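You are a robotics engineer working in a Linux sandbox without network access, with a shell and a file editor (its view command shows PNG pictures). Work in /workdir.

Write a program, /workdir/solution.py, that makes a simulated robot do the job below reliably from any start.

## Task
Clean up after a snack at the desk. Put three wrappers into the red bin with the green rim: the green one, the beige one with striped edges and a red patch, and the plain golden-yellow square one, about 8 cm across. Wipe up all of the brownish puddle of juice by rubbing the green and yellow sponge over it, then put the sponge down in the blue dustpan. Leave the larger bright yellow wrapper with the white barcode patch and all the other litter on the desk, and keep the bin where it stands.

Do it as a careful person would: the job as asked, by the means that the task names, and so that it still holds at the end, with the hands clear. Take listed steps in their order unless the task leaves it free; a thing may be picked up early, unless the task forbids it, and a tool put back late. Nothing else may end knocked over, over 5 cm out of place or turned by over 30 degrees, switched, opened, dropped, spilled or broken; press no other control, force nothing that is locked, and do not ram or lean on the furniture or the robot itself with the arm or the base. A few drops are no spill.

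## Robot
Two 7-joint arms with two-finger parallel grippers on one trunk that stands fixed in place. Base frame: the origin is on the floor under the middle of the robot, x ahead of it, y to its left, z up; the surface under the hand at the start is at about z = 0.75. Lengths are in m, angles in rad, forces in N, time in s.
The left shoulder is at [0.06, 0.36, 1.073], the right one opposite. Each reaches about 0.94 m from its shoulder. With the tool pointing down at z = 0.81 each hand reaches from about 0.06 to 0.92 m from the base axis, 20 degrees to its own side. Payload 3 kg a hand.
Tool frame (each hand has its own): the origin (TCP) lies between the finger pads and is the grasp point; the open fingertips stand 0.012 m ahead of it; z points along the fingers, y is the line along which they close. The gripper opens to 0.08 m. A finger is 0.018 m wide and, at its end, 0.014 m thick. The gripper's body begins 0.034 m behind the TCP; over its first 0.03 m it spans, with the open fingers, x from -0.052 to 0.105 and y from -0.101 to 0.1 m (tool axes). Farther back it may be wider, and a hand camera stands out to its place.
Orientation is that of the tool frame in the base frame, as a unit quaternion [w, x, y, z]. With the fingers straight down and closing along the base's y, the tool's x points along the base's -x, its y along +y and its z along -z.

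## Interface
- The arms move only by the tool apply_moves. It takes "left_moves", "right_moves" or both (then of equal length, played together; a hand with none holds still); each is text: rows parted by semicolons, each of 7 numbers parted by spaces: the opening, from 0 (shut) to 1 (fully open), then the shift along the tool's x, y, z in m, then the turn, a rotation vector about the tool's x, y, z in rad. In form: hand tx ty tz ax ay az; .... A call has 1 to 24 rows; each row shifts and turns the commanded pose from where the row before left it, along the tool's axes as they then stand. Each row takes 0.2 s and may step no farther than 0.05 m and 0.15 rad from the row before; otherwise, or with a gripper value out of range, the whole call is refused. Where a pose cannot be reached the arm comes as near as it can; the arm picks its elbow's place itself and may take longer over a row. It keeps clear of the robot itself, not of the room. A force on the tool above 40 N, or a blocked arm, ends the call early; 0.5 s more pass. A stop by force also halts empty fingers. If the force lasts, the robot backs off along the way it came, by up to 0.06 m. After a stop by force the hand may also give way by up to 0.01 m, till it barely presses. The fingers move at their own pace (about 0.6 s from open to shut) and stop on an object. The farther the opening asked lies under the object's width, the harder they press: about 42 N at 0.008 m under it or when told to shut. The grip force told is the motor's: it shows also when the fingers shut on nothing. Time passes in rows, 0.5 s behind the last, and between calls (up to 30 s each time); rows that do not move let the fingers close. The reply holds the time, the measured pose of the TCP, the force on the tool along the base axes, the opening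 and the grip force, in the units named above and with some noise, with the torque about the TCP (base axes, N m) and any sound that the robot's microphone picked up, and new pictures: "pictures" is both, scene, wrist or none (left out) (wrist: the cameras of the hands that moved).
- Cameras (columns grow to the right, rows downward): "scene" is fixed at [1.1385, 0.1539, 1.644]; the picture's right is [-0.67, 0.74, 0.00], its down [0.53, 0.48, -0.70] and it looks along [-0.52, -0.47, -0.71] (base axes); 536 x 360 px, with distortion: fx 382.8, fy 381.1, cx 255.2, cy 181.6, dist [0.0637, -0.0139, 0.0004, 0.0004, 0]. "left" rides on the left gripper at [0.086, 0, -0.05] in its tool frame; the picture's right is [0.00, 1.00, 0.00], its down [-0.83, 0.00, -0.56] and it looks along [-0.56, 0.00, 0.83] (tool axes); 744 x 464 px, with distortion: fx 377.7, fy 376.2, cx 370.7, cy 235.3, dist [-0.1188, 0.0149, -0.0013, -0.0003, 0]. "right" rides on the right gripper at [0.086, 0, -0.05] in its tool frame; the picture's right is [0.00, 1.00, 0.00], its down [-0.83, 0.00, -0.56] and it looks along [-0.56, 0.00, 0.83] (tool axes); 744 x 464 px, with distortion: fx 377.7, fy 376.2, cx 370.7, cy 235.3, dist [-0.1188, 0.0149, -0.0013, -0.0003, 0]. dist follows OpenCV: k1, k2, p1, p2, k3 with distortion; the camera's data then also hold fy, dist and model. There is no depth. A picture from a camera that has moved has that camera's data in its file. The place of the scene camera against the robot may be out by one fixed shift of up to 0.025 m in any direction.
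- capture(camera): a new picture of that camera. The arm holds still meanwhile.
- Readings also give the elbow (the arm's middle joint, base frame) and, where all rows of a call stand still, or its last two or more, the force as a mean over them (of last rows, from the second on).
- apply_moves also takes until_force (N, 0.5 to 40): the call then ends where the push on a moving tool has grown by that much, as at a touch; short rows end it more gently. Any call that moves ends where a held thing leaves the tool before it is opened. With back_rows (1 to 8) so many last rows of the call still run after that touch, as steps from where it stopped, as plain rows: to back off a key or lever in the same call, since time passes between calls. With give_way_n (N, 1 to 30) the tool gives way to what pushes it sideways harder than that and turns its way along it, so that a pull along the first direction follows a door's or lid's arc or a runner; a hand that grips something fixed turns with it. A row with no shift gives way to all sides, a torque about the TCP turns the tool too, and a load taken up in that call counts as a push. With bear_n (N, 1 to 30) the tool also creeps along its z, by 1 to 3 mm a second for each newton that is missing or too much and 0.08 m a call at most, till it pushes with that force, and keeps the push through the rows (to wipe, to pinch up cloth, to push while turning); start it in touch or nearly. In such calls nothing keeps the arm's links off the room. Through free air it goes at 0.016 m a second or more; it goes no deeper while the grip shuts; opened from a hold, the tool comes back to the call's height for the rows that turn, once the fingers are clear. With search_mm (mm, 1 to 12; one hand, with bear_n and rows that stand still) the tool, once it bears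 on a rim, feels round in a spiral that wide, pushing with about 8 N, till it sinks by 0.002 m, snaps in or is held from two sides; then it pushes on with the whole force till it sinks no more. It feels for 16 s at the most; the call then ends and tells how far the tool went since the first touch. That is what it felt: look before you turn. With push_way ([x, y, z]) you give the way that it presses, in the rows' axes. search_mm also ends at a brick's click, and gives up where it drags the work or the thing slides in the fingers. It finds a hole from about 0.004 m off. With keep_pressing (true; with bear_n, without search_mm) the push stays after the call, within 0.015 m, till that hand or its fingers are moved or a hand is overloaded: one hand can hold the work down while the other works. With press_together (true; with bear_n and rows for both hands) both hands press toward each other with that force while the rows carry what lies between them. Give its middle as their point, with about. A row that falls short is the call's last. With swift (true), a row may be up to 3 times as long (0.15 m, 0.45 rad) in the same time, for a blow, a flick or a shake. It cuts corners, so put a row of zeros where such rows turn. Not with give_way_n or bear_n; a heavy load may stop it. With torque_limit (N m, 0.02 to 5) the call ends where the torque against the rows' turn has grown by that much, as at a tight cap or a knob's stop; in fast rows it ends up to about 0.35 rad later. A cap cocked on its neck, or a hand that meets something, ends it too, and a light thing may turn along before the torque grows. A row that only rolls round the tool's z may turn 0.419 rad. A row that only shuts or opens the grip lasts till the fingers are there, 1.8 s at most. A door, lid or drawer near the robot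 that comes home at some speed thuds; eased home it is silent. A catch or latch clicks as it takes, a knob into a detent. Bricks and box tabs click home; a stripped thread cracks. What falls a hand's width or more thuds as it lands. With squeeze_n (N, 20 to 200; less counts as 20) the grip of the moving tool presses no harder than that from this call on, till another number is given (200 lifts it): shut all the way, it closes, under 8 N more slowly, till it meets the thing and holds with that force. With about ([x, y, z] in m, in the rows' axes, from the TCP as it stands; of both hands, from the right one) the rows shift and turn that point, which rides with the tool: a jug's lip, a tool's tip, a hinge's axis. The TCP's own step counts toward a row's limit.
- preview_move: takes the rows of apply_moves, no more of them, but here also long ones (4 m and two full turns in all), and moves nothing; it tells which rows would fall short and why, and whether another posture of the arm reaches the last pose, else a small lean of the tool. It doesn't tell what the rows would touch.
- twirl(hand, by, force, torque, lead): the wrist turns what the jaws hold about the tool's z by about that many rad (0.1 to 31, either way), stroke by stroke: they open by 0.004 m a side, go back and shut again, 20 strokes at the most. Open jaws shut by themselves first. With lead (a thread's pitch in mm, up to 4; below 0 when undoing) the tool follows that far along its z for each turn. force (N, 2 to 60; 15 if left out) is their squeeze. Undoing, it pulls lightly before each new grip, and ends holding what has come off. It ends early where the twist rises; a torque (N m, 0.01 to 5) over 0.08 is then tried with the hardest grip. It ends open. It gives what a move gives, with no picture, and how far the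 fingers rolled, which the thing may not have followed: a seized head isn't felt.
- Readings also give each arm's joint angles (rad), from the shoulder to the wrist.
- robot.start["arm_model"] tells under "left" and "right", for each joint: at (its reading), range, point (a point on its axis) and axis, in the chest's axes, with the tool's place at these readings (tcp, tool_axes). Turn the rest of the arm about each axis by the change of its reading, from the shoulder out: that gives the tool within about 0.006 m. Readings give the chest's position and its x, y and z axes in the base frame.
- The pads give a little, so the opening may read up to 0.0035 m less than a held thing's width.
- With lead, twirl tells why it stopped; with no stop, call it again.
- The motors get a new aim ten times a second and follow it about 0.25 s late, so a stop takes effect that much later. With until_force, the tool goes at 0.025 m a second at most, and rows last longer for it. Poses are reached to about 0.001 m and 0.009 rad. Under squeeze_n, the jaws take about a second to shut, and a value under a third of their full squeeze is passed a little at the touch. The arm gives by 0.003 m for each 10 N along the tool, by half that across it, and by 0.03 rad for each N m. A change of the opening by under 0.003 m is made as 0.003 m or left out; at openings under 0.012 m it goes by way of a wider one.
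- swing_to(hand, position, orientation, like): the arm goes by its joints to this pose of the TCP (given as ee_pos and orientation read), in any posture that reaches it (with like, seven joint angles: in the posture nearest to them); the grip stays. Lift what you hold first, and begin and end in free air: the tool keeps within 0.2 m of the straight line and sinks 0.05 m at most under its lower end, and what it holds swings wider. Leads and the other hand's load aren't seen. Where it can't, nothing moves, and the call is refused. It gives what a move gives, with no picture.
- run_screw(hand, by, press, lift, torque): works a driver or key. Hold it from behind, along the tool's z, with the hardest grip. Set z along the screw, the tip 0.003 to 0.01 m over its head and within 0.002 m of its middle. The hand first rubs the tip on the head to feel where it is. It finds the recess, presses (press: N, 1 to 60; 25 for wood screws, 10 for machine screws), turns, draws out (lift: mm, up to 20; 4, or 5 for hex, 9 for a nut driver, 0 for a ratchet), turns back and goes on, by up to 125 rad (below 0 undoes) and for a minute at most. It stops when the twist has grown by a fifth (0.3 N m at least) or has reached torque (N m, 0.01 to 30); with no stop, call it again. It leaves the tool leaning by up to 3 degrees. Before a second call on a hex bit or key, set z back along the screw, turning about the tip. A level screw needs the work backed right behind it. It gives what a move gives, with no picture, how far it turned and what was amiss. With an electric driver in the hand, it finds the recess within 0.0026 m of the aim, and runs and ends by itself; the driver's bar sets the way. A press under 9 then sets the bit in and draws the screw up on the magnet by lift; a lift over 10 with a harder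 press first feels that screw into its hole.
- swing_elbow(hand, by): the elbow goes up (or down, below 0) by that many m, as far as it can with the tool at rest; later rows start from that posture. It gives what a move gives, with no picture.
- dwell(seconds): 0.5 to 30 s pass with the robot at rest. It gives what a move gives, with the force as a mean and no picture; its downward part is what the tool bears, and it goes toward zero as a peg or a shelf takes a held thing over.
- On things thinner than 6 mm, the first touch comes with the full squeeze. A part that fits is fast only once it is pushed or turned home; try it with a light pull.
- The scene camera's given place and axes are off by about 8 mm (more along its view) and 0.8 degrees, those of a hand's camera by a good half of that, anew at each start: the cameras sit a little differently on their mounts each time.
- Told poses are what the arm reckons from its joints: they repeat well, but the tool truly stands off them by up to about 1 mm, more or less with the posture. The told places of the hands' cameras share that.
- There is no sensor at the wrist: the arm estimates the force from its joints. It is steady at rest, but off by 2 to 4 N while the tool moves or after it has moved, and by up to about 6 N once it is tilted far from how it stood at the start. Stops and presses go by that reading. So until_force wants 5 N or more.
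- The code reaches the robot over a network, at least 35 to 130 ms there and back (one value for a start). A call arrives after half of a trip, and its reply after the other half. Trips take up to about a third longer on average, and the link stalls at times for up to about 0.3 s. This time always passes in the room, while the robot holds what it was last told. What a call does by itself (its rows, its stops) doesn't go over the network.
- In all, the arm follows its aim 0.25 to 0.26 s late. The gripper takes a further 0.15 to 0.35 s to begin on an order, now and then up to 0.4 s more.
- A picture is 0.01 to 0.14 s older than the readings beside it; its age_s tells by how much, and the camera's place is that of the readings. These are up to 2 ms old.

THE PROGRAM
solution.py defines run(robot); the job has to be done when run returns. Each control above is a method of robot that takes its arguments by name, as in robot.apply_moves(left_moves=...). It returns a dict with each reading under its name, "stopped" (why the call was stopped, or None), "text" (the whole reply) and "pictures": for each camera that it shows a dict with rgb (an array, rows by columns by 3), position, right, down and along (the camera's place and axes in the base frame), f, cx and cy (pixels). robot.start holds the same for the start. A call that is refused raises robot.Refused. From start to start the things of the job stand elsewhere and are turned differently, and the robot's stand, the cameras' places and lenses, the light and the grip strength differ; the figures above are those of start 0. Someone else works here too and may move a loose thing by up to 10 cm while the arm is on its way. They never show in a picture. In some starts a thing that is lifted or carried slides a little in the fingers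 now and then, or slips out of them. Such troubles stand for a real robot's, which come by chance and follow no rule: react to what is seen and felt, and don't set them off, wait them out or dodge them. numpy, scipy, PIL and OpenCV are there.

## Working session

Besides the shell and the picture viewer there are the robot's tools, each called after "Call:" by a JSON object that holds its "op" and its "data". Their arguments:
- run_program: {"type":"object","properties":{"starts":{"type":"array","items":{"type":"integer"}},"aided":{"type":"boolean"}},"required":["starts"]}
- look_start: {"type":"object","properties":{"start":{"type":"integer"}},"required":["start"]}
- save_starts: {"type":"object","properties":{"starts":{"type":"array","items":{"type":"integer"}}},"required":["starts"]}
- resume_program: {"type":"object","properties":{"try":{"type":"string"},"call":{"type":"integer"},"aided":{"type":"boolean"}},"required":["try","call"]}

Start 0 reads:
time: 0.0
left_ee_pos: [0.4849, 0.0191, 1.1697]
left_orientation: [0.0, 0.0, 1.0, 0.0]
left_ft_force: [0.0, 0.0, 0.0]
left_wrist_torque: [0.0, 0.0, 0.0]
left_gripper_width: 0.08
left_grasp_force: 0.0
left_joint angles: [0.583, -0.058, 0.089, 1.881, 0.005, 1.318, 0.672]
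left_elbow: [0.1089, 0.3189, 1.393]
right_ee_pos: [0.4446, -0.4495, 1.2188]
right_orientation: [-0.001, 0.002, 1.0, -0.001]
right_ft_force: [0.0, 0.0, 0.0]
right_wrist_torque: [0.0, 0.0, 0.0]
right_gripper_width: 0.08
right_grasp_force: 0.1
right_joint angles: [-0.169, -0.517, -0.045, 2.203, -0.024, 1.456, -0.202]
right_elbow: [-0.024, -0.35, 1.3881]
chest position: [-0.0001, -0.0002, 1.073]
chest axes: [[1.0, -0.0002, 0.0], [0.0002, 1.0, 0.0], [0.0, 0.0, 1.0]]
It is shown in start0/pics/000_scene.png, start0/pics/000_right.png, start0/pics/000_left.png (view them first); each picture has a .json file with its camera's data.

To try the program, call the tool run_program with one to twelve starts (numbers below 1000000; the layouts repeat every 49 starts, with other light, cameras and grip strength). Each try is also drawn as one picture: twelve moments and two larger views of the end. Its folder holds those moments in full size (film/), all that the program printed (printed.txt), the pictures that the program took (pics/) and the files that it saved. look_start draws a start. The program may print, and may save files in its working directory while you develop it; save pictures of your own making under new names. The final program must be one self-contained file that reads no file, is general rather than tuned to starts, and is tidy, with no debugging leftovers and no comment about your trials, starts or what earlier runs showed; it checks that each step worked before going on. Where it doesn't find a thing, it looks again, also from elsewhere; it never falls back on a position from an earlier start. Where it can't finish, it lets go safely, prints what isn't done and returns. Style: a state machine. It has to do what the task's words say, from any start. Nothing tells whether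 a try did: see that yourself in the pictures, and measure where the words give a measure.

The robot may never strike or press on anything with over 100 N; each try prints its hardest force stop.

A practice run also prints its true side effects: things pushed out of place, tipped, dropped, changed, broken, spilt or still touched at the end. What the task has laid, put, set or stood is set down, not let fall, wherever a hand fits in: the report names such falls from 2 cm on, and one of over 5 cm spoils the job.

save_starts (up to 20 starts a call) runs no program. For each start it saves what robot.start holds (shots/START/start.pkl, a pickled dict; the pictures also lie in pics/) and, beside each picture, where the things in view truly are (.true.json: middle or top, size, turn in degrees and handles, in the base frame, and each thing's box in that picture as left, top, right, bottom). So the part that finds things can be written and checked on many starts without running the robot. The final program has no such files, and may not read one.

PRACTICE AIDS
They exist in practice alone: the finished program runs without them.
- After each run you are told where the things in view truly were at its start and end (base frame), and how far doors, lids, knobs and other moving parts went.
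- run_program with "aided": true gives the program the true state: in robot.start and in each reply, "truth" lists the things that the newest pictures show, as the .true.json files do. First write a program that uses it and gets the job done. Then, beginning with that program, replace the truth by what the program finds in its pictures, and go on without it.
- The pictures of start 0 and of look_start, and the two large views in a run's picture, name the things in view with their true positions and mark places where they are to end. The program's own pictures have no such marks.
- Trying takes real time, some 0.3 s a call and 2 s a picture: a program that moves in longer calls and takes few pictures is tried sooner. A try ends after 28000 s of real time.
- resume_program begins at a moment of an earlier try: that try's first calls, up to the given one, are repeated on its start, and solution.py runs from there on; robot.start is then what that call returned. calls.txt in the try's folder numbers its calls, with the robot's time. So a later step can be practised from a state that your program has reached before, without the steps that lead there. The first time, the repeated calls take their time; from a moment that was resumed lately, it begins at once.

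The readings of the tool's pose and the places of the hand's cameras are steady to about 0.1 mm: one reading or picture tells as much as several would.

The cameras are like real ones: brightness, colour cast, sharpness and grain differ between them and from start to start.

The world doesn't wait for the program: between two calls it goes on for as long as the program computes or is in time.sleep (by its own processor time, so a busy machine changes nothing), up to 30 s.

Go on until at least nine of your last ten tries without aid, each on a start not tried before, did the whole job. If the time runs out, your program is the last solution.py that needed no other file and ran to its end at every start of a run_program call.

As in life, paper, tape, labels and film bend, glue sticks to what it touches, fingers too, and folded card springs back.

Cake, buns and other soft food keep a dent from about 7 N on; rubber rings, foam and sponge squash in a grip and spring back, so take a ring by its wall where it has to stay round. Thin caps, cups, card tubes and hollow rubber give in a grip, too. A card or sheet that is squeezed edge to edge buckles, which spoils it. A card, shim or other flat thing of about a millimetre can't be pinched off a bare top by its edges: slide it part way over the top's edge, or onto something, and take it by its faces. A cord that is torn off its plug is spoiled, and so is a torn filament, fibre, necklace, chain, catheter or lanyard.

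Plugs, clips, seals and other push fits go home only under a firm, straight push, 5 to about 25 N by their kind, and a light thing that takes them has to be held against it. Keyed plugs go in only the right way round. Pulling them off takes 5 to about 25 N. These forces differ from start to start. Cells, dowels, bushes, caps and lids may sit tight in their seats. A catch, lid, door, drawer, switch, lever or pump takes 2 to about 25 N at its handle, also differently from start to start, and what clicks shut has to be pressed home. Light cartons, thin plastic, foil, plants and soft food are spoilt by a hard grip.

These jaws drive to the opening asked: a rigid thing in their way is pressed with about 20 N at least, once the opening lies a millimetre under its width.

```bash
cd /workdir; ls -laR . | head -50; cat start0/pics/*.json; nproc; free -g; python3 -c "import cv2, numpy, scipy; print(cv2.__version__, numpy.__version__, scipy.__version__)"; pip list 2>/dev/null
```

```text
.:
total 16
drwxr-xr-x  4 agent agent 4096 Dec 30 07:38 .
drwxr-xr-x 22 root  root  4096 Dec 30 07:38 ..
drwxr-xr-x  2 agent agent 4096 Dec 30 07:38 pics
drwxr-xr-x  3 agent agent 4096 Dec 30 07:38 start0

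./pics:
total 8
drwxr-xr-x 2 agent agent 4096 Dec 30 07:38 .
drwxr-xr-x 4 agent agent 4096 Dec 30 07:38 ..

./start0:
total 12
drwxr-xr-x 3 agent agent 4096 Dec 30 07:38 .
drwxr-xr-x 4 agent agent 4096 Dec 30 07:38 ..
drwxr-xr-x 2 agent agent 4096 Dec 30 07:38 pics

./start0/pics:
total 1244
drwxr-xr-x 2 agent agent   4096 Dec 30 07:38 .
drwxr-xr-x 3 agent agent   4096 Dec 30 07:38 ..
-rw-r--r-- 1 agent agent    275 Jan  1  1970 000_left.json
-rw-r--r-- 1 agent agent 507615 Jan  1  1970 000_left.png
-rw-r--r-- 1 agent agent    275 Jan  1  1970 000_right.json
-rw-r--r-- 1 agent agent 431229 Jan  1  1970 000_right.png
-rw-r--r-- 1 agent agent    274 Jan  1  1970 000_scene.json
-rw-r--r-- 1 agent agent 309068 Jan  1  1970 000_scene.png
{"position": [0.398, 0.0202, 1.2207], "right": [-0.0016, 1.0, -0.0001], "down": [0.8266, 0.0013, 0.5628], "along": [0.5628, 0.0009, -0.8266], "f": 377.7, "cx": 370.7, "cy": 235.3, "fy": 376.2, "dist": [-0.1188, 0.0149, -0.0013, -0.0003, 0], "model": "radial", "age_s": 0.049}{"position": [0.3579, -0.449, 1.269], "right": [0.002, 1.0, -0.0016], "down": [0.8271, -0.0008, 0.5621], "along": [0.5621, -0.0025, -0.8271], "f": 377.7, "cx": 370.7, "cy": 235.3, "fy": 376.2, "dist": [-0.1188, 0.0149, -0.0013, -0.0003, 0], "model": "radial", "age_s": 0.027}{"position": [1.1385, 0.1539, 1.644], "right": [-0.6737, 0.739, 0.0], "down": [0.5282, 0.4816, -0.6993], "along": [-0.5168, -0.4712, -0.7148], "f": 382.8, "cx": 255.2, "cy": 181.6, "fy": 381.1, "dist": [0.0637, -0.0139, 0.0004, 0.0004, 0], "model": "radial", "age_s": 0.097}2
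               total        used        free      shared  buff/cache   available
Mem:               3           0           3           0           0           3
Swap:              0           0           0
4.12.0 2.3.5 1.16.1
```

View /workdir/start0/pics/000_scene.png

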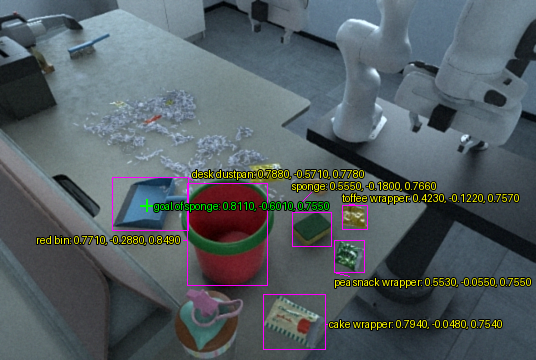

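View /workdir/start0/pics/000_left.png

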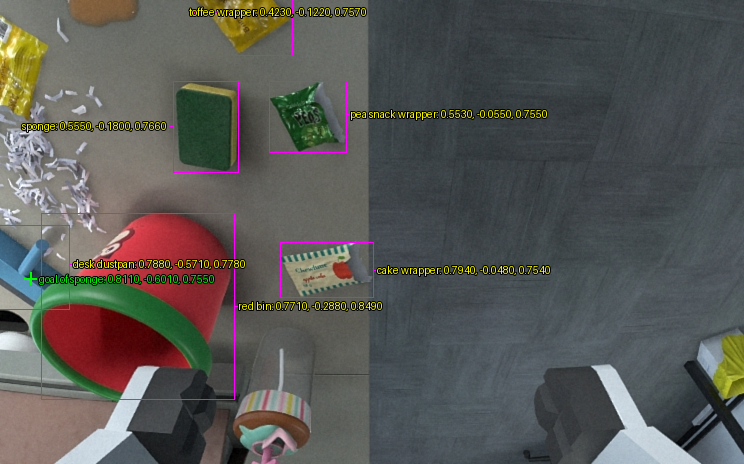

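View /workdir/start0/pics/000_right.png

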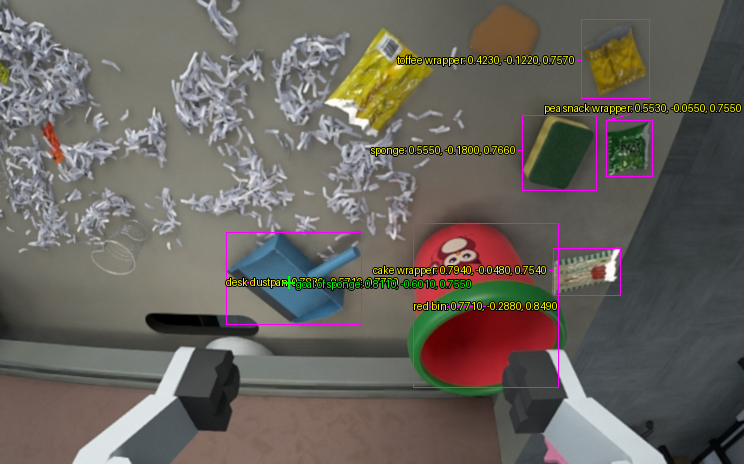

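Call:
{"op": "save_starts", "data": {"starts": [0,1,2,3,4,5,6,7,8,9,10,11,12,13,14,15,16,17,18,19]}}

```text
shots/0: start.pkl, pics/000_scene.true.json, pics/000_right.true.json, pics/000_left.true.json
shots/1: start.pkl, pics/000_scene.true.json, pics/000_right.true.json, pics/000_left.true.json
shots/2: start.pkl, pics/000_scene.true.json, pics/000_right.true.json, pics/000_left.true.json
shots/3: start.pkl, pics/000_scene.true.json, pics/000_right.true.json, pics/000_left.true.json
shots/4: start.pkl, pics/000_scene.true.json, pics/000_right.true.json, pics/000_left.true.json
shots/5: start.pkl, pics/000_scene.true.json, pics/000_right.true.json, pics/000_left.true.json
shots/6: start.pkl, pics/000_scene.true.json, pics/000_right.true.json, pics/000_left.true.json
shots/7: start.pkl, pics/000_scene.true.json, pics/000_right.true.json, pics/000_left.true.json
shots/8: start.pkl, pics/000_scene.true.json, pics/000_right.true.json, pics/000_left.true.json
shots/9: start.pkl, pics/000_scene.true.json, pics/000_right.true.json, pics/000_left.true.json
shots/10: start.pkl, pics/000_scene.true.json, pics/000_right.true.json, pics/000_left.true.json
shots/11: start.pkl, pics/000_scene.true.json, pics/000_right.true.json, pics/000_left.true.json
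shots/12: start.pkl, pics/000_scene.true.json, pics/000_right.true.json, pics/000_left.true.json
shots/13: start.pkl, pics/000_scene.true.json, pics/000_right.true.json, pics/000_left.true.json
shots/14: start.pkl, pics/000_scene.true.json, pics/000_right.true.json, pics/000_left.true.json
shots/15: start.pkl, pics/000_scene.true.json, pics/000_right.true.json, pics/000_left.true.json
shots/16: start.pkl, pics/000_scene.true.json, pics/000_right.true.json, pics/000_left.true.json
shots/17: start.pkl, pics/000_scene.true.json, pics/000_right.true.json, pics/000_left.true.json
shots/18: start.pkl, pics/000_scene.true.json, pics/000_right.true.json, pics/000_left.true.json
shots/19: start.pkl, pics/000_scene.true.json, pics/000_right.true.json, pics/000_left.true.json
```

Call:
{"op": "look_start", "data": {"start": 1}}

```text
time: 0.0
left_ee_pos: [0.5253, 0.0106, 1.1985]
left_orientation: [0.0, 0.0, 1.0, 0.0]
left_ft_force: [0.0, 0.0, 0.0]
left_wrist_torque: [0.0, 0.0, 0.0]
left_gripper_width: 0.08
left_grasp_force: 0.1
left_joint angles: [0.602, 0.061, 0.042, 1.665, -0.002, 1.415, 0.646]
left_elbow: [0.142, 0.3001, 1.383]
right_ee_pos: [0.4263, -0.4154, 1.1997]
right_orientation: [-0.001, 0.001, 1.0, 0.0]
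right_ft_force: [0.0, 0.0, 0.0]
right_wrist_torque: [0.0, 0.0, 0.0]
right_gripper_width: 0.08
right_grasp_force: 0.1
right_joint angles: [-0.08, -0.597, -0.054, 2.313, -0.031, 1.426, -0.119]
right_elbow: [-0.0501, -0.3559, 1.381]
chest position: [-0.0002, 0.0, 1.073]
chest axes: [[1.0, -0.0002, 0.0], [0.0002, 1.0, 0.0], [0.0, 0.0, 1.0]]
pictures: runs/002_start1/pics/000_scene.png, runs/002_start1/pics/000_right.png, runs/002_start1/pics/000_left.png
```

```bash
cd /workdir; ls -R shots/0; for f in shots/0/pics/*.true.json; do echo $f; cat $f; echo; done; python3 -c "
import pickle
d=pickle.load(open('shots/0/start.pkl','rb'))
for k,v in d.items():
    if k=='pictures':
        for c,p in v.items(): print(c,{kk:(vv.shape if kk=='rgb' else vv) for kk,vv in p.items()})
    else: print(k,repr(v))
"
```

```text
shots/0:
pics
start.pkl

shots/0/pics:
000_left.json
000_left.png
000_left.true.json
000_right.json
000_right.png
000_right.true.json
000_scene.json
000_scene.png
000_scene.true.json
shots/0/pics/000_left.true.json
{"time_s": 0.0, "things": [{"name": "toffee wrapper", "centre": [0.423, -0.122, 0.757], "size": [0.073, 0.083, 0.014], "yaw": 123.0, "tilt": 0, "foot_top_z": [0.75, 0.764], "box": [189, -33, 292, 55]}, {"name": "red bin", "centre": [0.771, -0.288, 0.849], "size": [0.217, 0.217, 0.198], "yaw": -87.0, "tilt": 0, "foot_top_z": [0.75, 0.948], "box": [41, 213, 234, 399]}, {"name": "pea snack wrapper", "centre": [0.553, -0.055, 0.755], "size": [0.086, 0.068, 0.011], "yaw": 21.0, "tilt": 0, "foot_top_z": [0.75, 0.761], "box": [269, 81, 346, 152]}, {"name": "cake wrapper", "centre": [0.794, -0.048, 0.754], "size": [0.128, 0.089, 0.009], "yaw": 105.0, "tilt": 0, "foot_top_z": [0.75, 0.759], "box": [280, 242, 373, 297]}, {"name": "sponge", "centre": [0.555, -0.18,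 0.766], "corners": [[0.605, -0.16, 0.753], [0.517, -0.141, 0.767], [0.505, -0.2, 0.753], [0.593, -0.219, 0.753]], "top_z": 0.782, "box": [173, 81, 238, 172]}, {"name": "desk dustpan", "centre": [0.788, -0.571, 0.778], "size": [0.246, 0.17, 0.055], "yaw": 128.0, "tilt": 0, "foot_top_z": [0.75, 0.805], "handles": [[0.739, -0.508, 0.793]], "box": [-26, 225, 69, 309]}]}
shots/0/pics/000_right.true.json
{"time_s": 0.0, "things": [{"name": "toffee wrapper", "centre": [0.423, -0.122, 0.757], "size": [0.073, 0.083, 0.014], "yaw": 123.0, "tilt": 0, "foot_top_z": [0.75, 0.764], "box": [581, 19, 649, 98]}, {"name": "red bin", "centre": [0.771, -0.288, 0.849], "size": [0.217, 0.217, 0.198], "yaw": -87.0, "tilt": 0, "foot_top_z": [0.75, 0.948], "box": [413, 223, 558, 387]}, {"name": "pea snack wrapper", "centre": [0.553, -0.055, 0.755], "size": [0.086, 0.068, 0.011], "yaw": 21.0, "tilt": 0, "foot_top_z": [0.75, 0.761], "box": [606, 120, 652, 176]}, {"name": "cake wrapper", "centre": [0.794, -0.048, 0.754], "size": [0.128, 0.089, 0.009], "yaw": 105.0, "tilt": 0, "foot_top_z": [0.75, 0.759], "box": [553, 248, 620, 295]}, {"name": "sponge", "centre": [0.555, -0.18, 0.766], "corners": [[0.605, -0.16, 0.753], [0.517, -0.141, 0.767], [0.505, -0.2, 0.753], [0.593, -0.219, 0.753]], "top_z": 0.782, "box": [522, 115, 596, 190]}, {"name": "desk dustpan", "centre": [0.788, -0.571, 0.778], "size": [0.246, 0.17, 0.055], "yaw": 128.0, "tilt": 0, "foot_top_z": [0.75, 0.805], "handles": [[0.739, -0.508, 0.793]], "box": [226, 232, 361, 324]}]}
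shots/0/pics/000_scene.true.json
{"time_s": 0.0, "things": [{"name": "toffee wrapper", "centre": [0.423, -0.122, 0.757], "size": [0.073, 0.083, 0.014], "yaw": 123.0, "tilt": 0, "foot_top_z": [0.75, 0.764], "box": [342, 205, 367, 229]}, {"name": "red bin", "centre": [0.771, -0.288, 0.849], "size": [0.217, 0.217, 0.198], "yaw": -87.0, "tilt": 0, "foot_top_z": [0.75, 0.948], "box": [187, 183, 267, 285]}, {"name": "pea snack wrapper", "centre": [0.553, -0.055, 0.755], "size": [0.086, 0.068, 0.011], "yaw": 21.0, "tilt": 0, "foot_top_z": [0.75, 0.761], "box": [334, 240, 364, 272]}, {"name": "cake wrapper", "centre": [0.794, -0.048, 0.754], "size": [0.128, 0.089, 0.009], "yaw": 105.0, "tilt": 0, "foot_top_z": [0.75, 0.759], "box": [263, 294, 325, 349]}, {"name": "sponge", "centre": [0.555, -0.18, 0.766], "corners": [[0.605, -0.16, 0.753], [0.517, -0.141, 0.767], [0.505, -0.2, 0.753], [0.593, -0.219, 0.753]], "top_z": 0.782, "box": [292, 212, 331, 246]}, {"name": "desk dustpan", "centre": [0.788, -0.571, 0.778], "size": [0.246, 0.17, 0.055], "yaw": 128.0, "tilt": 0, "foot_top_z": [0.75, 0.805], "handles": [[0.739, -0.508, 0.793]], "box": [112, 177, 188, 230]}]}
stopped None
text 'time: 0.0\nleft_ee_pos: [0.4849, 0.0191, 1.1697]\nleft_orientation: [0.0, 0.0, 1.0, 0.0]\nleft_ft_force: [0.0, 0.0, 0.0]\nleft_wrist_torque: [0.0, 0.0, 0.0]\nleft_gripper_width: 0.08\nleft_grasp_force: 0.0\nleft_joint angles: [0.583, -0.058, 0.089, 1.881, 0.005, 1.318, 0.672]\nleft_elbow: [0.1089, 0.3189, 1.393]\nright_ee_pos: [0.4446, -0.4495, 1.2188]\nright_orientation: [-0.001, 0.002, 1.0, -0.001]\nright_ft_force: [0.0, 0.0, 0.0]\nright_wrist_torque: [0.0, 0.0, 0.0]\nright_gripper_width: 0.08\nright_grasp_force: 0.1\nright_joint angles: [-0.169, -0.517, -0.045, 2.203, -0.024, 1.456, -0.202]\nright_elbow: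 [-0.024, -0.35, 1.3881]\nchest position: [-0.0001, -0.0002, 1.073]\nchest axes: [[1.0, -0.0002, 0.0], [0.0002, 1.0, 0.0], [0.0, 0.0, 1.0]]'
time 0.0
left_ee_pos [0.4849, 0.0191, 1.1697]
left_orientation [0.0, 0.0, 1.0, 0.0]
left_ft_force [0.0, 0.0, 0.0]
left_wrist_torque [0.0, 0.0, 0.0]
left_gripper_width 0.08
left_grasp_force 0.0
left_joint angles [0.583, -0.058, 0.089, 1.881, 0.005, 1.318, 0.672]
left_elbow [0.1089, 0.3189, 1.393]
right_ee_pos [0.4446, -0.4495, 1.2188]
right_orientation [-0.001, 0.002, 1.0, -0.001]
right_ft_force [0.0, 0.0, 0.0]
right_wrist_torque [0.0, 0.0, 0.0]
right_gripper_width 0.08
right_grasp_force 0.1
right_joint angles [-0.169, -0.517, -0.045, 2.203, -0.024, 1.456, -0.202]
right_elbow [-0.024, -0.35, 1.3881]
chest position [-0.0001, -0.0002, 1.073]
chest axes [[1.0, -0.0002, 0.0], [0.0002, 1.0, 0.0], [0.0, 0.0, 1.0]]
scene {'position': array([1.1385, 0.1539, 1.644 ]), 'right': array([-0.6737,  0.739 ,  0.    ]), 'down': array([ 0.5282,  0.4816, -0.6993]), 'along': array([-0.5168, -0.4712, -0.7148]), 'f': 382.8, 'cx': 255.2, 'cy': 181.6, 'fy': 381.1, 'dist': array([ 0.0637, -0.0139,  0.0004,  0.0004,  0.    ]), 'model': 'radial', 'age_s': 0.097, 'rgb': (360, 536, 3)}
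right {'position': array([ 0.3579, -0.449 ,  1.269 ]), 'right': array([ 0.002 ,  1.    , -0.0016]), 'down': array([ 8.271e-01, -8.000e-04,  5.621e-01]), 'along': array([ 0.5621, -0.0025, -0.8271]), 'f': 377.7, 'cx': 370.7, 'cy': 235.3, 'fy': 376.2, 'dist': array([-0.1188,  0.0149, -0.0013, -0.0003,  0.    ]), 'model': 'radial', 'age_s': 0.027, 'rgb': (464, 744, 3)}
left {'position': array([0.398 , 0.0202, 1.2207]), 'right': array([-1.6e-03,  1.0e+00, -1.0e-04]), 'down': array([0.8266, 0.0013, 0.5628]), 'along': array([ 0.5628,  0.0009, -0.8266]), 'f': 377.7, 'cx': 370.7, 'cy': 235.3, 'fy': 376.2, 'dist': array([-0.1188,  0.0149, -0.0013, -0.0003,  0.    ]), 'model': 'radial', 'age_s': 0.049, 'rgb': (464, 744, 3)}
arm_model {'left': {'at': [0.58329, -0.05777, 0.08988, 1.88181, 0.00541, 1.31772, 0.6723], 'range': [[-2.86234, 2.86234], [-1.72788, 1.72788], [-2.86234, 2.86234], [0.10472, 3.03687], [-2.86234, 2.86234], [-0.57596, 3.12414], [-3.64774, 2.07694]], 'point': [[0.06, 0.36, 0.0], [0.06, 0.36, 0.0], [0.0448, 0.37, 0.3155], [0.1092, 0.3187, 0.3202], [0.4161, 0.0741, 0.3037], [0.4161, 0.0741, 0.3037], [0.4849, 0.0194, 0.1967]], 'axis': [[0.0, 0.0, -1.0], [0.5508, 0.8346, 0.0], [0.0481, -0.0318, -0.9983], [0.6234, 0.7819, 0.0052], [-0.7577, 0.6024, 0.2509], [0.6223, 0.7827, 0.0], [0.0004, -0.0003, 1.0]], 'slides': [False, False, False, False, False, False, False], 'tcp': [0.4849, 0.0194, 0.0967], 'tool_axes': [[-1.0, -0.0006, 0.0004], [-0.0006, 1.0, 0.0003], [-0.0004, 0.0003, -1.0]]}, 'right': {'at': [-0.16877, -0.51662, -0.04573, 2.20313, -0.02391, 1.45526, -0.20263], 'range': [[-2.86234, 2.86234], [-1.72788, 1.72788], [-2.86234, 2.86234], [0.10472, 3.03687], [-2.86234, 2.86234], [-0.57596, 3.12414], [-3.64774, 2.07694]], 'point': [[0.06, -0.36, 0.0], [0.06, -0.36, 0.0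], [-0.0939, -0.3338, 0.2748], [-0.0238, -0.3495, 0.3155], [0.3585, -0.4313, 0.3529], [0.3585, -0.4313, 0.3529], [0.4445, -0.4494, 0.2458]], 'axis': [[0.0, 0.0, 1.0], [0.1679, 0.9858, 0.0], [-0.4869, 0.0829, 0.8695], [0.2069, 0.9781, 0.0226], [0.9723, -0.203, -0.116], [0.2042, 0.9789, -0.0013], [-0.0009, -0.0011, -1.0]], 'slides': [False, False, False, False, False, False, False], 'tcp': [0.4445, -0.4495, 0.1458], 'tool_axes': [[-1.0, 0.0031, 0.0009], [0.0031, 1.0, -0.0011], [-0.0009, -0.0011, -1.0]]}}
```

Call:
{"op": "save_starts", "data": {"starts": [20,21,22,23,24,25,26,27,28,29,30,31,32,33,34,35,36,37,38,39]}}

```text
shots/20: start.pkl, pics/000_scene.true.json, pics/000_right.true.json, pics/000_left.true.json
shots/21: start.pkl, pics/000_scene.true.json, pics/000_right.true.json, pics/000_left.true.json
shots/22: start.pkl, pics/000_scene.true.json, pics/000_right.true.json, pics/000_left.true.json
shots/23: start.pkl, pics/000_scene.true.json, pics/000_right.true.json, pics/000_left.true.json
shots/24: start.pkl, pics/000_scene.true.json, pics/000_right.true.json, pics/000_left.true.json
shots/25: start.pkl, pics/000_scene.true.json, pics/000_right.true.json, pics/000_left.true.json
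shots/26: start.pkl, pics/000_scene.true.json, pics/000_right.true.json, pics/000_left.true.json
shots/27: start.pkl, pics/000_scene.true.json, pics/000_right.true.json, pics/000_left.true.json
shots/28: start.pkl, pics/000_scene.true.json, pics/000_right.true.json, pics/000_left.true.json
shots/29: start.pkl, pics/000_scene.true.json, pics/000_right.true.json, pics/000_left.true.json
shots/30: start.pkl, pics/000_scene.true.json, pics/000_right.true.json, pics/000_left.true.json
shots/31: start.pkl, pics/000_scene.true.json, pics/000_right.true.json, pics/000_left.true.json
shots/32: start.pkl, pics/000_scene.true.json, pics/000_right.true.json, pics/000_left.true.json
shots/33: start.pkl, pics/000_scene.true.json, pics/000_right.true.json, pics/000_left.true.json
shots/34: start.pkl, pics/000_scene.true.json, pics/000_right.true.json, pics/000_left.true.json
shots/35: start.pkl, pics/000_scene.true.json, pics/000_right.true.json, pics/000_left.true.json
shots/36: start.pkl, pics/000_scene.true.json, pics/000_right.true.json, pics/000_left.true.json
shots/37: start.pkl, pics/000_scene.true.json, pics/000_right.true.json, pics/000_left.true.json
shots/38: start.pkl, pics/000_scene.true.json, pics/000_right.true.json, pics/000_left.true.json
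shots/39: start.pkl, pics/000_scene.true.json, pics/000_right.true.json, pics/000_left.true.json
```

```bash
cd /workdir; mkdir -p dev view; cat > dev/mont.py <<'EOF'
import sys, cv2, numpy as np
def montage(files, out, cols, scale=1.0, labels=None):
    ims=[]
    for i,f in enumerate(files):
        im=cv2.imread(f) if isinstance(f,str) else f.copy()
        if scale!=1: im=cv2.resize(im,None,fx=scale,fy=scale,interpolation=cv2.INTER_AREA if scale<1 else cv2.INTER_CUBIC)
        if labels: cv2.putText(im,str(labels[i]),(3,16),cv2.FONT_HERSHEY_SIMPLEX,0.55,(0,255,255),1,cv2.LINE_AA)
        ims.append(im)
    h=max(i.shape[0] for i in ims); w=max(i.shape[1] for i in ims)
    rows=(len(ims)+cols-1)//cols
    M=np.zeros((rows*h,cols*w,3),np.uint8)
    for k,im in enumerate(ims):
        r,c=divmod(k,cols); M[r*h:r*h+im.shape[0],c*w:c*w+im.shape[1]]=im
    cv2.imwrite(out,M)
EOF
python3 - <<'EOF'
import sys; sys.path.insert(0,'dev')
from mont import *
montage([f'shots/{s}/pics/000_right.png' for s in range(0,9)],'view/r0.png',3,0.8,list(range(0,9)))
montage([f'shots/{s}/pics/000_scene.png' for s in range(0,9)],'view/s0.png',3,1,list(range(0,9)))
import json
for s in range(40):
    T={}
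    for c in ('scene','left','right'):
        for t in json.load(open(f'shots/{s}/pics/000_{c}.true.json'))['things']: T[t['name']]=t
    print(s,' '.join(f"{n.split()[0] if n!='desk dustpan' else 'pan'}({T[n]['centre'][0]:.2f},{T[n]['centre'][1]:.2f},{T[n].get('yaw',0):.0f})" for n in sorted(T)), T['red bin']['foot_top_z'], T['red bin']['size'][0])
EOF
```

```text
0 cake(0.79,-0.05,105) pan(0.79,-0.57,128) pea(0.55,-0.06,21) red(0.77,-0.29,-87) sponge(0.56,-0.18,0) toffee(0.42,-0.12,123) [0.75, 0.948] 0.217
1 cake(0.66,0.02,88) pan(0.84,-0.54,-114) green(0.68,-0.25,-90) pea(0.48,-0.07,86) red(0.68,-0.25,-90) sponge(0.51,-0.20,0) toffee(0.27,-0.08,16) wafer(0.42,-0.39,-39) [0.75, 0.948] 0.217
2 cake(0.81,-0.04,106) pan(0.83,-0.58,155) green(0.77,-0.28,-1) pea(0.66,-0.08,14) red(0.77,-0.28,-1) sponge(0.56,-0.21,0) toffee(0.35,-0.10,33) [0.75, 0.948] 0.217
3 cake(0.74,-0.00,72) pan(0.87,-0.56,-77) pea(0.53,-0.04,-79) red(0.74,-0.27,90) sponge(0.56,-0.17,0) toffee(0.37,-0.09,50) [0.75, 0.948] 0.217
4 cake(0.70,-0.07,170) pan(0.86,-0.53,56) green(0.73,-0.25,-90) pea(0.52,-0.06,-134) red(0.73,-0.25,-90) sponge(0.54,-0.19,0) toffee(0.30,-0.10,31) wafer(0.47,-0.39,-39) [0.75, 0.948] 0.217
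5 cake(0.71,0.00,-16) pan(0.69,-0.54,97) green(0.65,-0.22,0) pea(0.55,-0.03,-138) red(0.65,-0.22,0) sponge(0.43,-0.10,0) toffee(0.26,-0.10,-36) [0.75, 0.948] 0.217
6 cake(0.92,0.25,-158) pan(0.96,-0.27,-89) pea(0.76,0.30,36) red(0.93,0.05,-90) sponge(0.72,0.12,0) toffee(0.63,0.32,-129) [0.75, 0.948] 0.217
7 cake(0.77,0.01,41) pan(0.73,-0.62,-149) green(0.70,-0.29,95) pea(0.56,-0.06,-154) red(0.70,-0.29,95) sponge(0.47,-0.20,0) toffee(0.44,-0.03,-27) [0.75, 0.948] 0.217
8 cake(0.66,-0.02,-168) pan(0.71,-0.63,-13) green(0.68,-0.25,-90) pea(0.47,-0.04,-116) red(0.68,-0.25,-90) sponge(0.46,-0.23,0) toffee(0.27,-0.09,43) wafer(0.42,-0.39,-39) [0.75, 0.948] 0.217
9 cake(0.82,-0.02,101) pan(0.86,-0.54,75) green(0.78,-0.25,-90) pea(0.46,0.02,69) red(0.78,-0.25,-90) sponge(0.61,-0.20,0) toffee(0.35,-0.04,160) wafer(0.52,-0.39,-39) [0.75, 0.948] 0.217
10 cake(0.78,-0.04,14) pan(0.80,-0.56,-156) pea(0.55,0.02,-66) red(0.79,-0.28,-84) sponge(0.54,-0.13,0) toffee(0.35,-0.01,14) [0.75, 0.948] 0.217
11 cake(0.74,-0.01,149) pan(0.71,-0.51,-86) green(0.68,-0.25,-90) pea(0.55,-0.04,129) red(0.68,-0.25,-90) sponge(0.50,-0.18,0) toffee(0.31,0.03,12) [0.75, 0.948] 0.217
12 cake(0.81,0.00,-159) pan(0.81,-0.58,-95) green(0.71,-0.24,-166) pea(0.60,0.02,-157) red(0.71,-0.24,-166) sponge(0.51,-0.14,0) toffee(0.47,-0.01,42) [0.75, 0.948] 0.217
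13 cake(0.83,-0.05,-88) pan(0.82,-0.55,53) pea(0.58,0.00,-126) red(0.78,-0.25,-90) sponge(0.57,-0.16,0) toffee(0.40,-0.09,-73) [0.75, 0.948] 0.217
14 cake(0.83,-0.10,-59) pan(0.79,-0.59,111) pea(0.53,-0.07,-107) red(0.75,-0.30,-91) sponge(0.51,-0.27,0) toffee(0.33,-0.07,117) wafer(0.47,-0.44,-39) [0.75, 0.948] 0.217
15 cake(0.80,0.00,33) pan(0.80,-0.57,-30) green(0.71,-0.27,177) pea(0.55,-0.03,13) red(0.71,-0.27,177) sponge(0.52,-0.23,0) toffee(0.33,-0.02,50) [0.75, 0.948] 0.217
16 cake(0.87,-0.02,102) pan(0.84,-0.54,76) green(0.78,-0.25,-90) pea(0.74,0.01,-41) red(0.78,-0.25,-90) sponge(0.58,-0.17,0) toffee(0.39,-0.09,11) [0.75, 0.948] 0.217
17 cake(0.75,-0.06,-75) pan(0.76,-0.55,-88) pea(0.54,-0.08,6) red(0.73,-0.30,-90) sponge(0.55,-0.27,0) toffee(0.35,-0.05,-44) [0.75, 0.948] 0.217
18 cake(0.72,0.01,-116) pan(0.80,-0.54,-164) green(0.78,-0.25,-90) pea(0.50,-0.05,179) red(0.78,-0.25,-90) sponge(0.55,-0.15,0) toffee(0.34,-0.02,-158) wafer(0.52,-0.39,-39) [0.75, 0.948] 0.217
19 cake(0.76,-0.03,-174) pan(0.90,-0.58,-33) green(0.77,-0.28,-93) pea(0.61,-0.02,-166) red(0.77,-0.28,-93) sponge(0.57,-0.20,0) toffee(0.40,-0.15,-122) wafer(0.52,-0.44,-39) [0.75, 0.948] 0.217
20 cake(0.83,-0.04,-121) pan(0.88,-0.61,-149) green(0.75,-0.28,175) pea(0.50,-0.02,13) red(0.75,-0.28,175) sponge(0.53,-0.23,0) toffee(0.30,-0.03,-114) wafer(0.47,-0.44,-39) [0.75, 0.948] 0.217
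21 cake(0.88,-0.07,180) pan(0.85,-0.56,25) green(0.83,-0.26,86) pea(0.60,-0.05,-132) red(0.83,-0.26,86) sponge(0.60,-0.21,0) toffee(0.43,0.03,64) wafer(0.52,-0.39,-39) [0.75, 0.948] 0.217
22 cake(0.86,0.01,-101) pan(0.88,-0.56,110) green(0.79,-0.23,-113) pea(0.73,-0.01,-40) red(0.79,-0.23,-113) sponge(0.57,-0.22,0) toffee(0.47,-0.09,77) wafer(0.52,-0.39,-39) [0.75, 0.948] 0.217
23 cake(0.83,0.01,-55) pan(0.78,-0.52,10) green(0.71,-0.25,20) pea(0.62,-0.01,-49) red(0.71,-0.25,20) sponge(0.44,-0.10,0) toffee(0.33,-0.11,-87) [0.75, 0.948] 0.217
24 cake(0.80,0.01,-81) pan(0.85,-0.55,-86) green(0.78,-0.25,-90) pea(0.50,0.02,-119) red(0.78,-0.25,-90) sponge(0.52,-0.11,0) toffee(0.36,-0.12,-32) wafer(0.52,-0.39,-39) [0.75, 0.948] 0.217
25 cake(0.76,-0.05,162) pan(0.81,-0.54,176) green(0.68,-0.25,-90) pea(0.59,-0.07,75) red(0.68,-0.25,-90) sponge(0.51,-0.22,0) toffee(0.26,-0.07,-123) wafer(0.42,-0.39,-39) [0.75, 0.948] 0.217
26 cake(0.80,-0.03,-71) pan(0.79,-0.55,-33) green(0.76,-0.26,89) pea(0.52,-0.02,75) red(0.76,-0.26,89) sponge(0.52,-0.15,0) toffee(0.38,-0.03,9) wafer(0.47,-0.39,-39) [0.75, 0.948] 0.217
27 cake(0.74,-0.05,-148) pan(0.82,-0.54,167) green(0.73,-0.27,82) pea(0.46,-0.01,-170) red(0.73,-0.27,82) sponge(0.46,-0.15,0) toffee(0.33,-0.04,-180) wafer(0.42,-0.39,-39) [0.75, 0.948] 0.217
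28 cake(0.78,-0.00,54) pan(0.87,-0.47,178) green(0.79,-0.23,-86) pea(0.52,-0.04,-138) red(0.79,-0.23,-86) sponge(0.57,-0.17,0) toffee(0.33,-0.04,33) wafer(0.47,-0.39,-39) [0.75, 0.948] 0.217
29 cake(0.85,-0.04,-111) pan(0.84,-0.52,-163) green(0.76,-0.26,-176) pea(0.66,0.02,64) red(0.76,-0.26,-176) sponge(0.58,-0.23,0) toffee(0.42,-0.03,-160) [0.75, 0.948] 0.217
30 cake(0.75,0.01,-166) pan(0.74,-0.57,17) green(0.68,-0.25,-90) pea(0.54,-0.08,-27) red(0.68,-0.25,-90) sponge(0.46,-0.21,0) toffee(0.33,-0.08,-56) [0.75, 0.948] 0.217
31 cake(0.73,0.01,-136) pan(0.75,-0.54,-13) green(0.68,-0.25,-90) pea(0.56,-0.04,29) red(0.68,-0.25,-90) sponge(0.50,-0.21,0) toffee(0.32,-0.01,-126) wafer(0.42,-0.39,-39) [0.75, 0.948] 0.217
32 cake(0.74,0.01,37) pan(0.79,-0.61,74) green(0.75,-0.24,16) pea(0.59,0.02,124) red(0.75,-0.24,16) sponge(0.53,-0.19,0) toffee(0.47,0.03,77) wafer(0.47,-0.39,-39) [0.75, 0.948] 0.217
33 cake(0.81,-0.09,160) pan(0.78,-0.62,32) pea(0.58,0.03,-73) red(0.76,-0.31,-17) sponge(0.61,-0.12,0) toffee(0.40,-0.09,109) [0.75, 0.948] 0.217
34 cake(0.67,-0.01,33) cupcake(0.93,-0.08,-90) pan(0.71,-0.57,-178) green(0.70,-0.26,-119) pea(0.43,-0.02,19) pink(0.93,-0.08,-90) red(0.70,-0.26,-119) sponge(0.41,-0.12,0) toffee(0.28,-0.09,-54) wafer(0.42,-0.39,-39) [0.75, 0.948] 0.217
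35 cake(0.77,-0.00,-55) pan(0.77,-0.57,31) green(0.73,-0.25,-90) pea(0.57,-0.03,-90) red(0.73,-0.25,-90) sponge(0.52,-0.17,0) toffee(0.47,-0.03,-129) [0.75, 0.948] 0.217
36 cake(0.75,-0.01,70) pan(0.75,-0.58,76) green(0.71,-0.24,-16) pea(0.57,0.03,-143) red(0.71,-0.24,-16) sponge(0.53,-0.19,0) toffee(0.44,-0.07,-23) [0.75, 0.948] 0.217
37 cake(0.81,-0.03,48) pan(0.81,-0.59,90) pea(0.65,-0.02,149) red(0.78,-0.34,-89) sponge(0.61,-0.15,0) toffee(0.37,-0.07,-91) [0.75, 0.948] 0.217
38 cake(0.66,0.01,-137) pan(0.70,-0.56,176) green(0.66,-0.27,-175) pea(0.51,-0.01,70) pink(0.93,-0.08,-90) red(0.66,-0.27,-175) sponge(0.45,-0.13,0) toffee(0.27,-0.03,-6) wafer(0.42,-0.39,-39) [0.75, 0.948] 0.217
39 cake(0.66,-0.05,165) pan(0.80,-0.53,155) green(0.73,-0.25,-90) pea(0.48,-0.06,-95) red(0.73,-0.25,-90) sponge(0.53,-0.23,0) toffee(0.38,0.03,108) [0.75, 0.948] 0.217
```

View /workdir/view/r0.png

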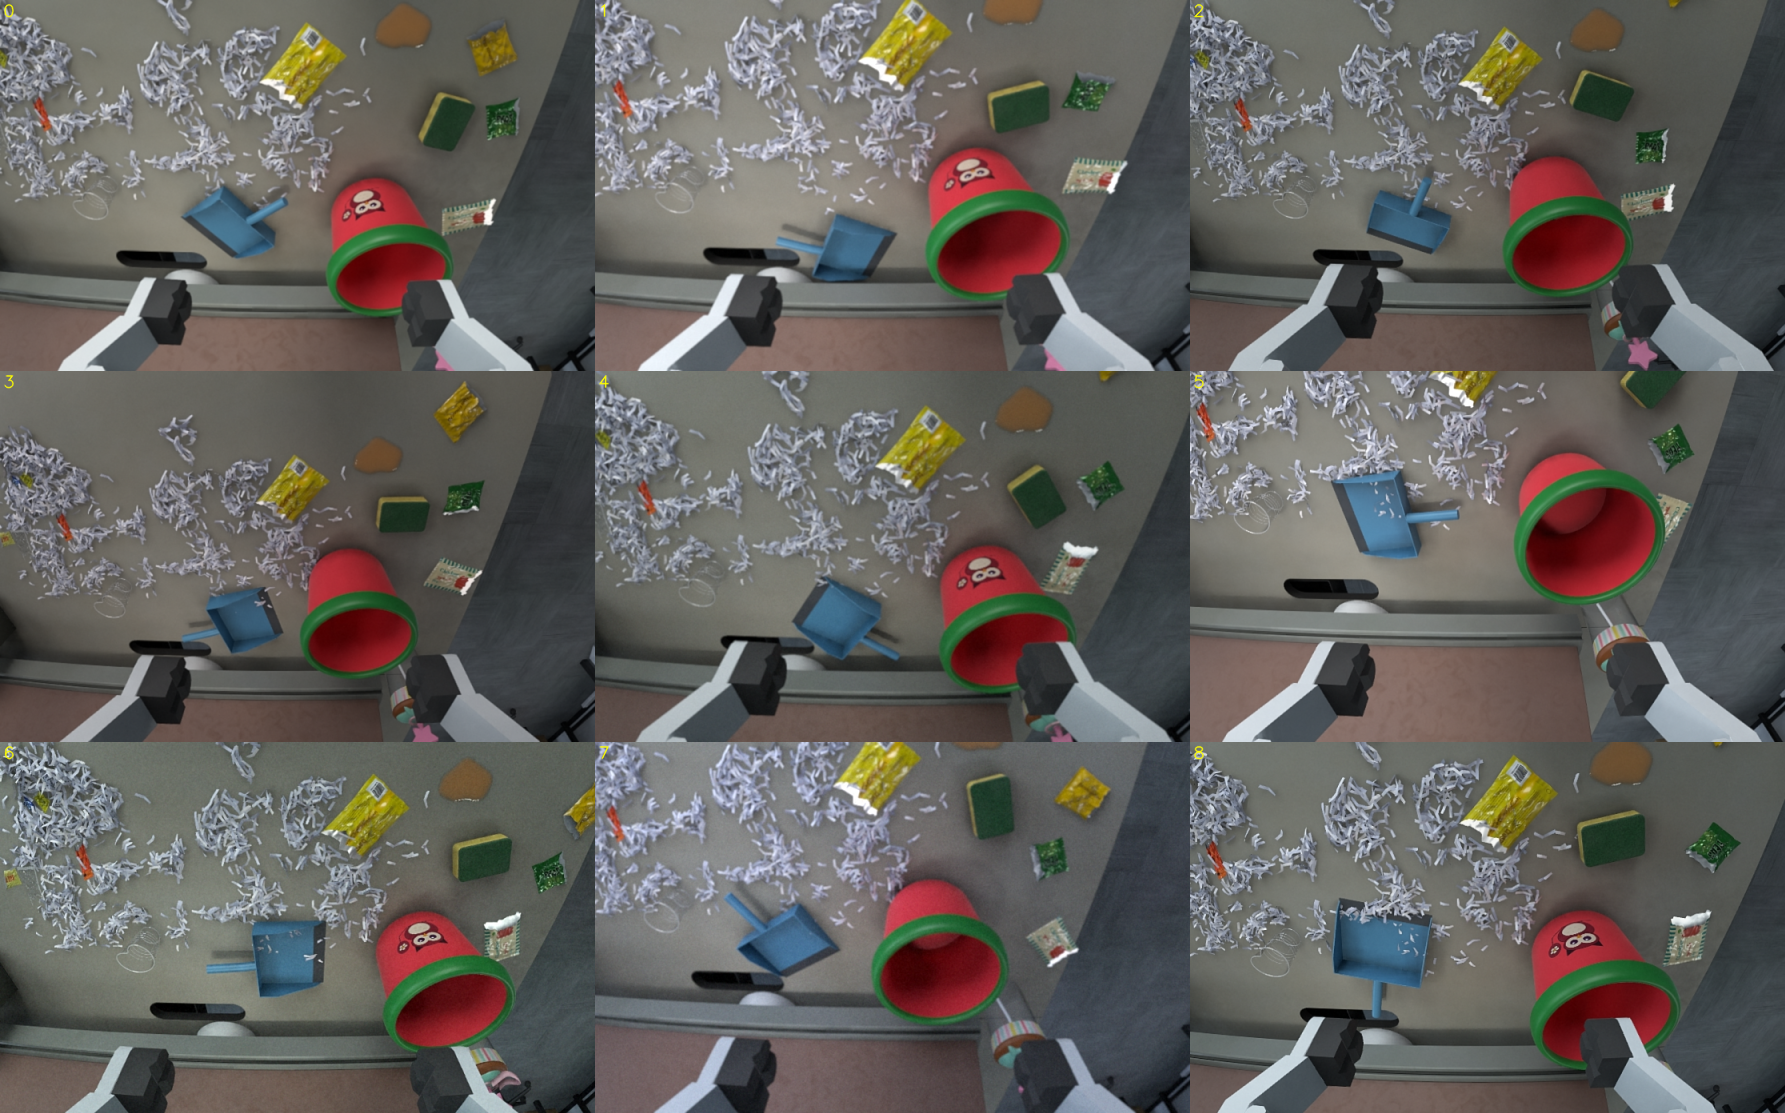

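View /workdir/view/s0.png

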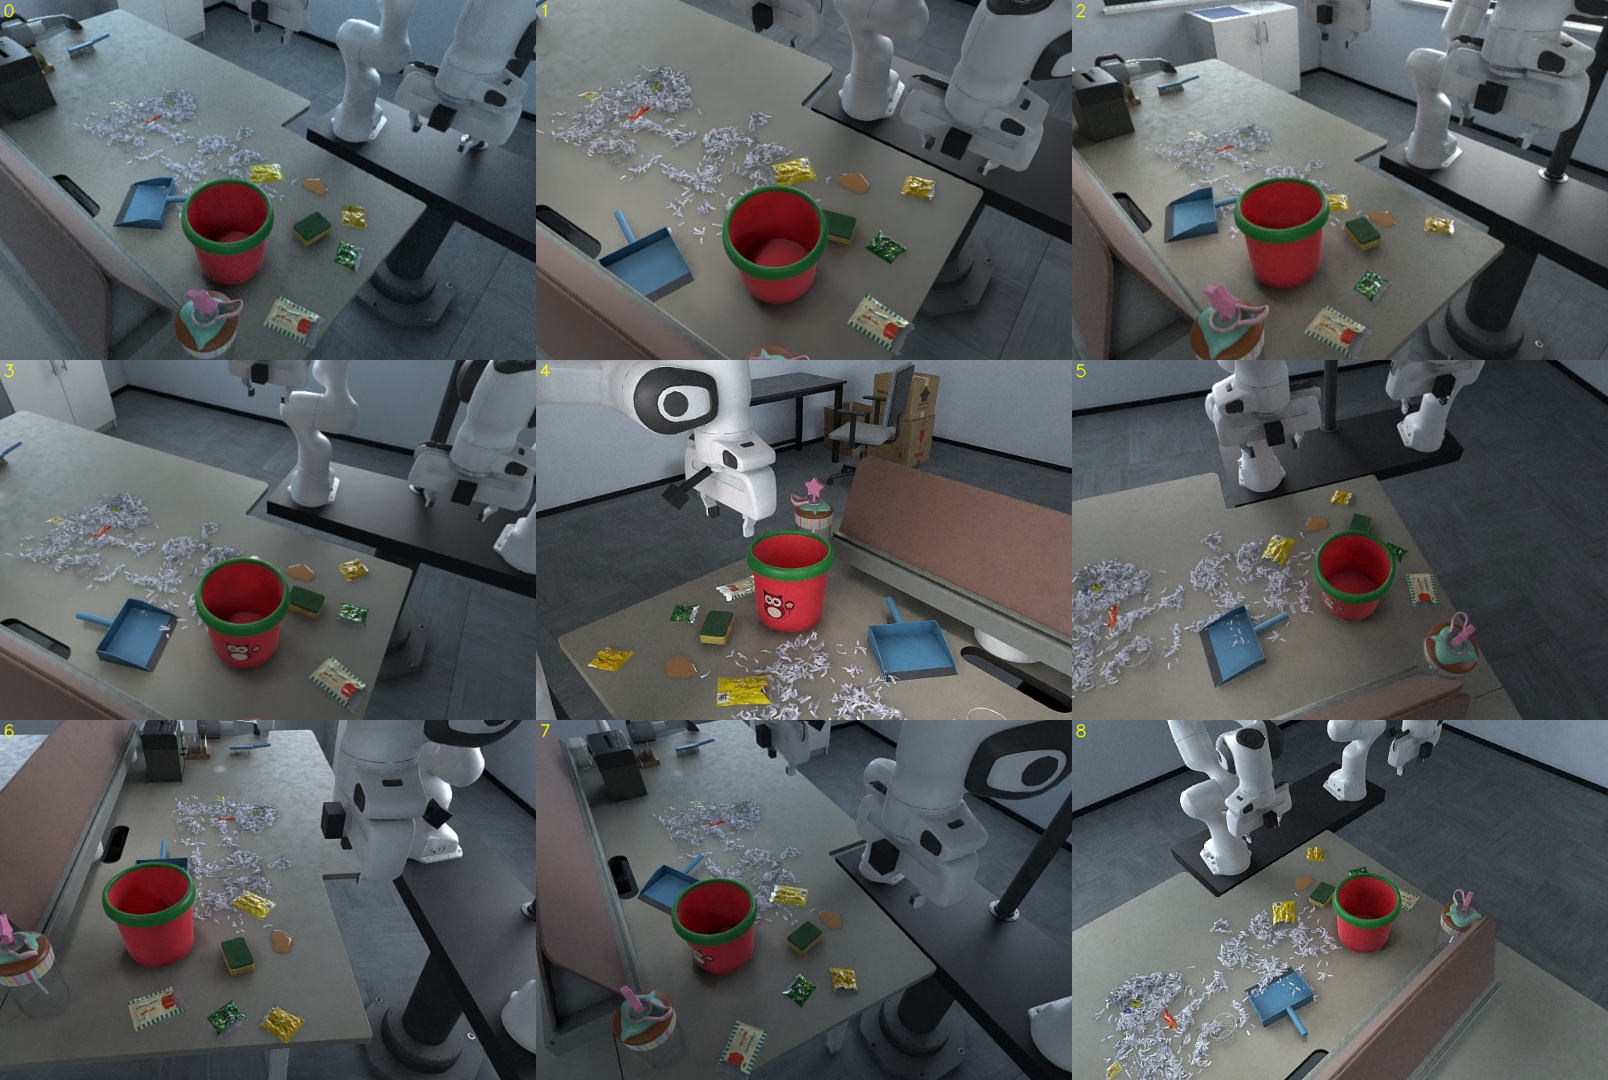

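Call:
{"op": "save_starts", "data": {"starts": [40,41,42,43,44,45,46,47,48,49,55,104,53,60,70,80,90,100,110,120]}}

```text
shots/40: start.pkl, pics/000_scene.true.json, pics/000_right.true.json, pics/000_left.true.json
shots/41: start.pkl, pics/000_scene.true.json, pics/000_right.true.json, pics/000_left.true.json
shots/42: start.pkl, pics/000_scene.true.json, pics/000_right.true.json, pics/000_left.true.json
shots/43: start.pkl, pics/000_scene.true.json, pics/000_right.true.json, pics/000_left.true.json
shots/44: start.pkl, pics/000_scene.true.json, pics/000_right.true.json, pics/000_left.true.json
shots/45: start.pkl, pics/000_scene.true.json, pics/000_right.true.json, pics/000_left.true.json
shots/46: start.pkl, pics/000_scene.true.json, pics/000_right.true.json, pics/000_left.true.json
shots/47: start.pkl, pics/000_scene.true.json, pics/000_right.true.json, pics/000_left.true.json
shots/48: start.pkl, pics/000_scene.true.json, pics/000_right.true.json, pics/000_left.true.json
shots/49: start.pkl, pics/000_scene.true.json, pics/000_right.true.json, pics/000_left.true.json
shots/55: start.pkl, pics/000_scene.true.json, pics/000_right.true.json, pics/000_left.true.json
shots/104: start.pkl, pics/000_scene.true.json, pics/000_right.true.json, pics/000_left.true.json
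shots/53: start.pkl, pics/000_scene.true.json, pics/000_right.true.json, pics/000_left.true.json
shots/60: start.pkl, pics/000_scene.true.json, pics/000_right.true.json, pics/000_left.true.json
shots/70: start.pkl, pics/000_scene.true.json, pics/000_right.true.json, pics/000_left.true.json
shots/80: start.pkl, pics/000_scene.true.json, pics/000_right.true.json, pics/000_left.true.json
shots/90: start.pkl, pics/000_scene.true.json, pics/000_right.true.json, pics/000_left.true.json
shots/100: start.pkl, pics/000_scene.true.json, pics/000_right.true.json, pics/000_left.true.json
shots/110: start.pkl, pics/000_scene.true.json, pics/000_right.true.json, pics/000_left.true.json
shots/120: start.pkl, pics/000_scene.true.json, pics/000_right.true.json, pics/000_left.true.json
```

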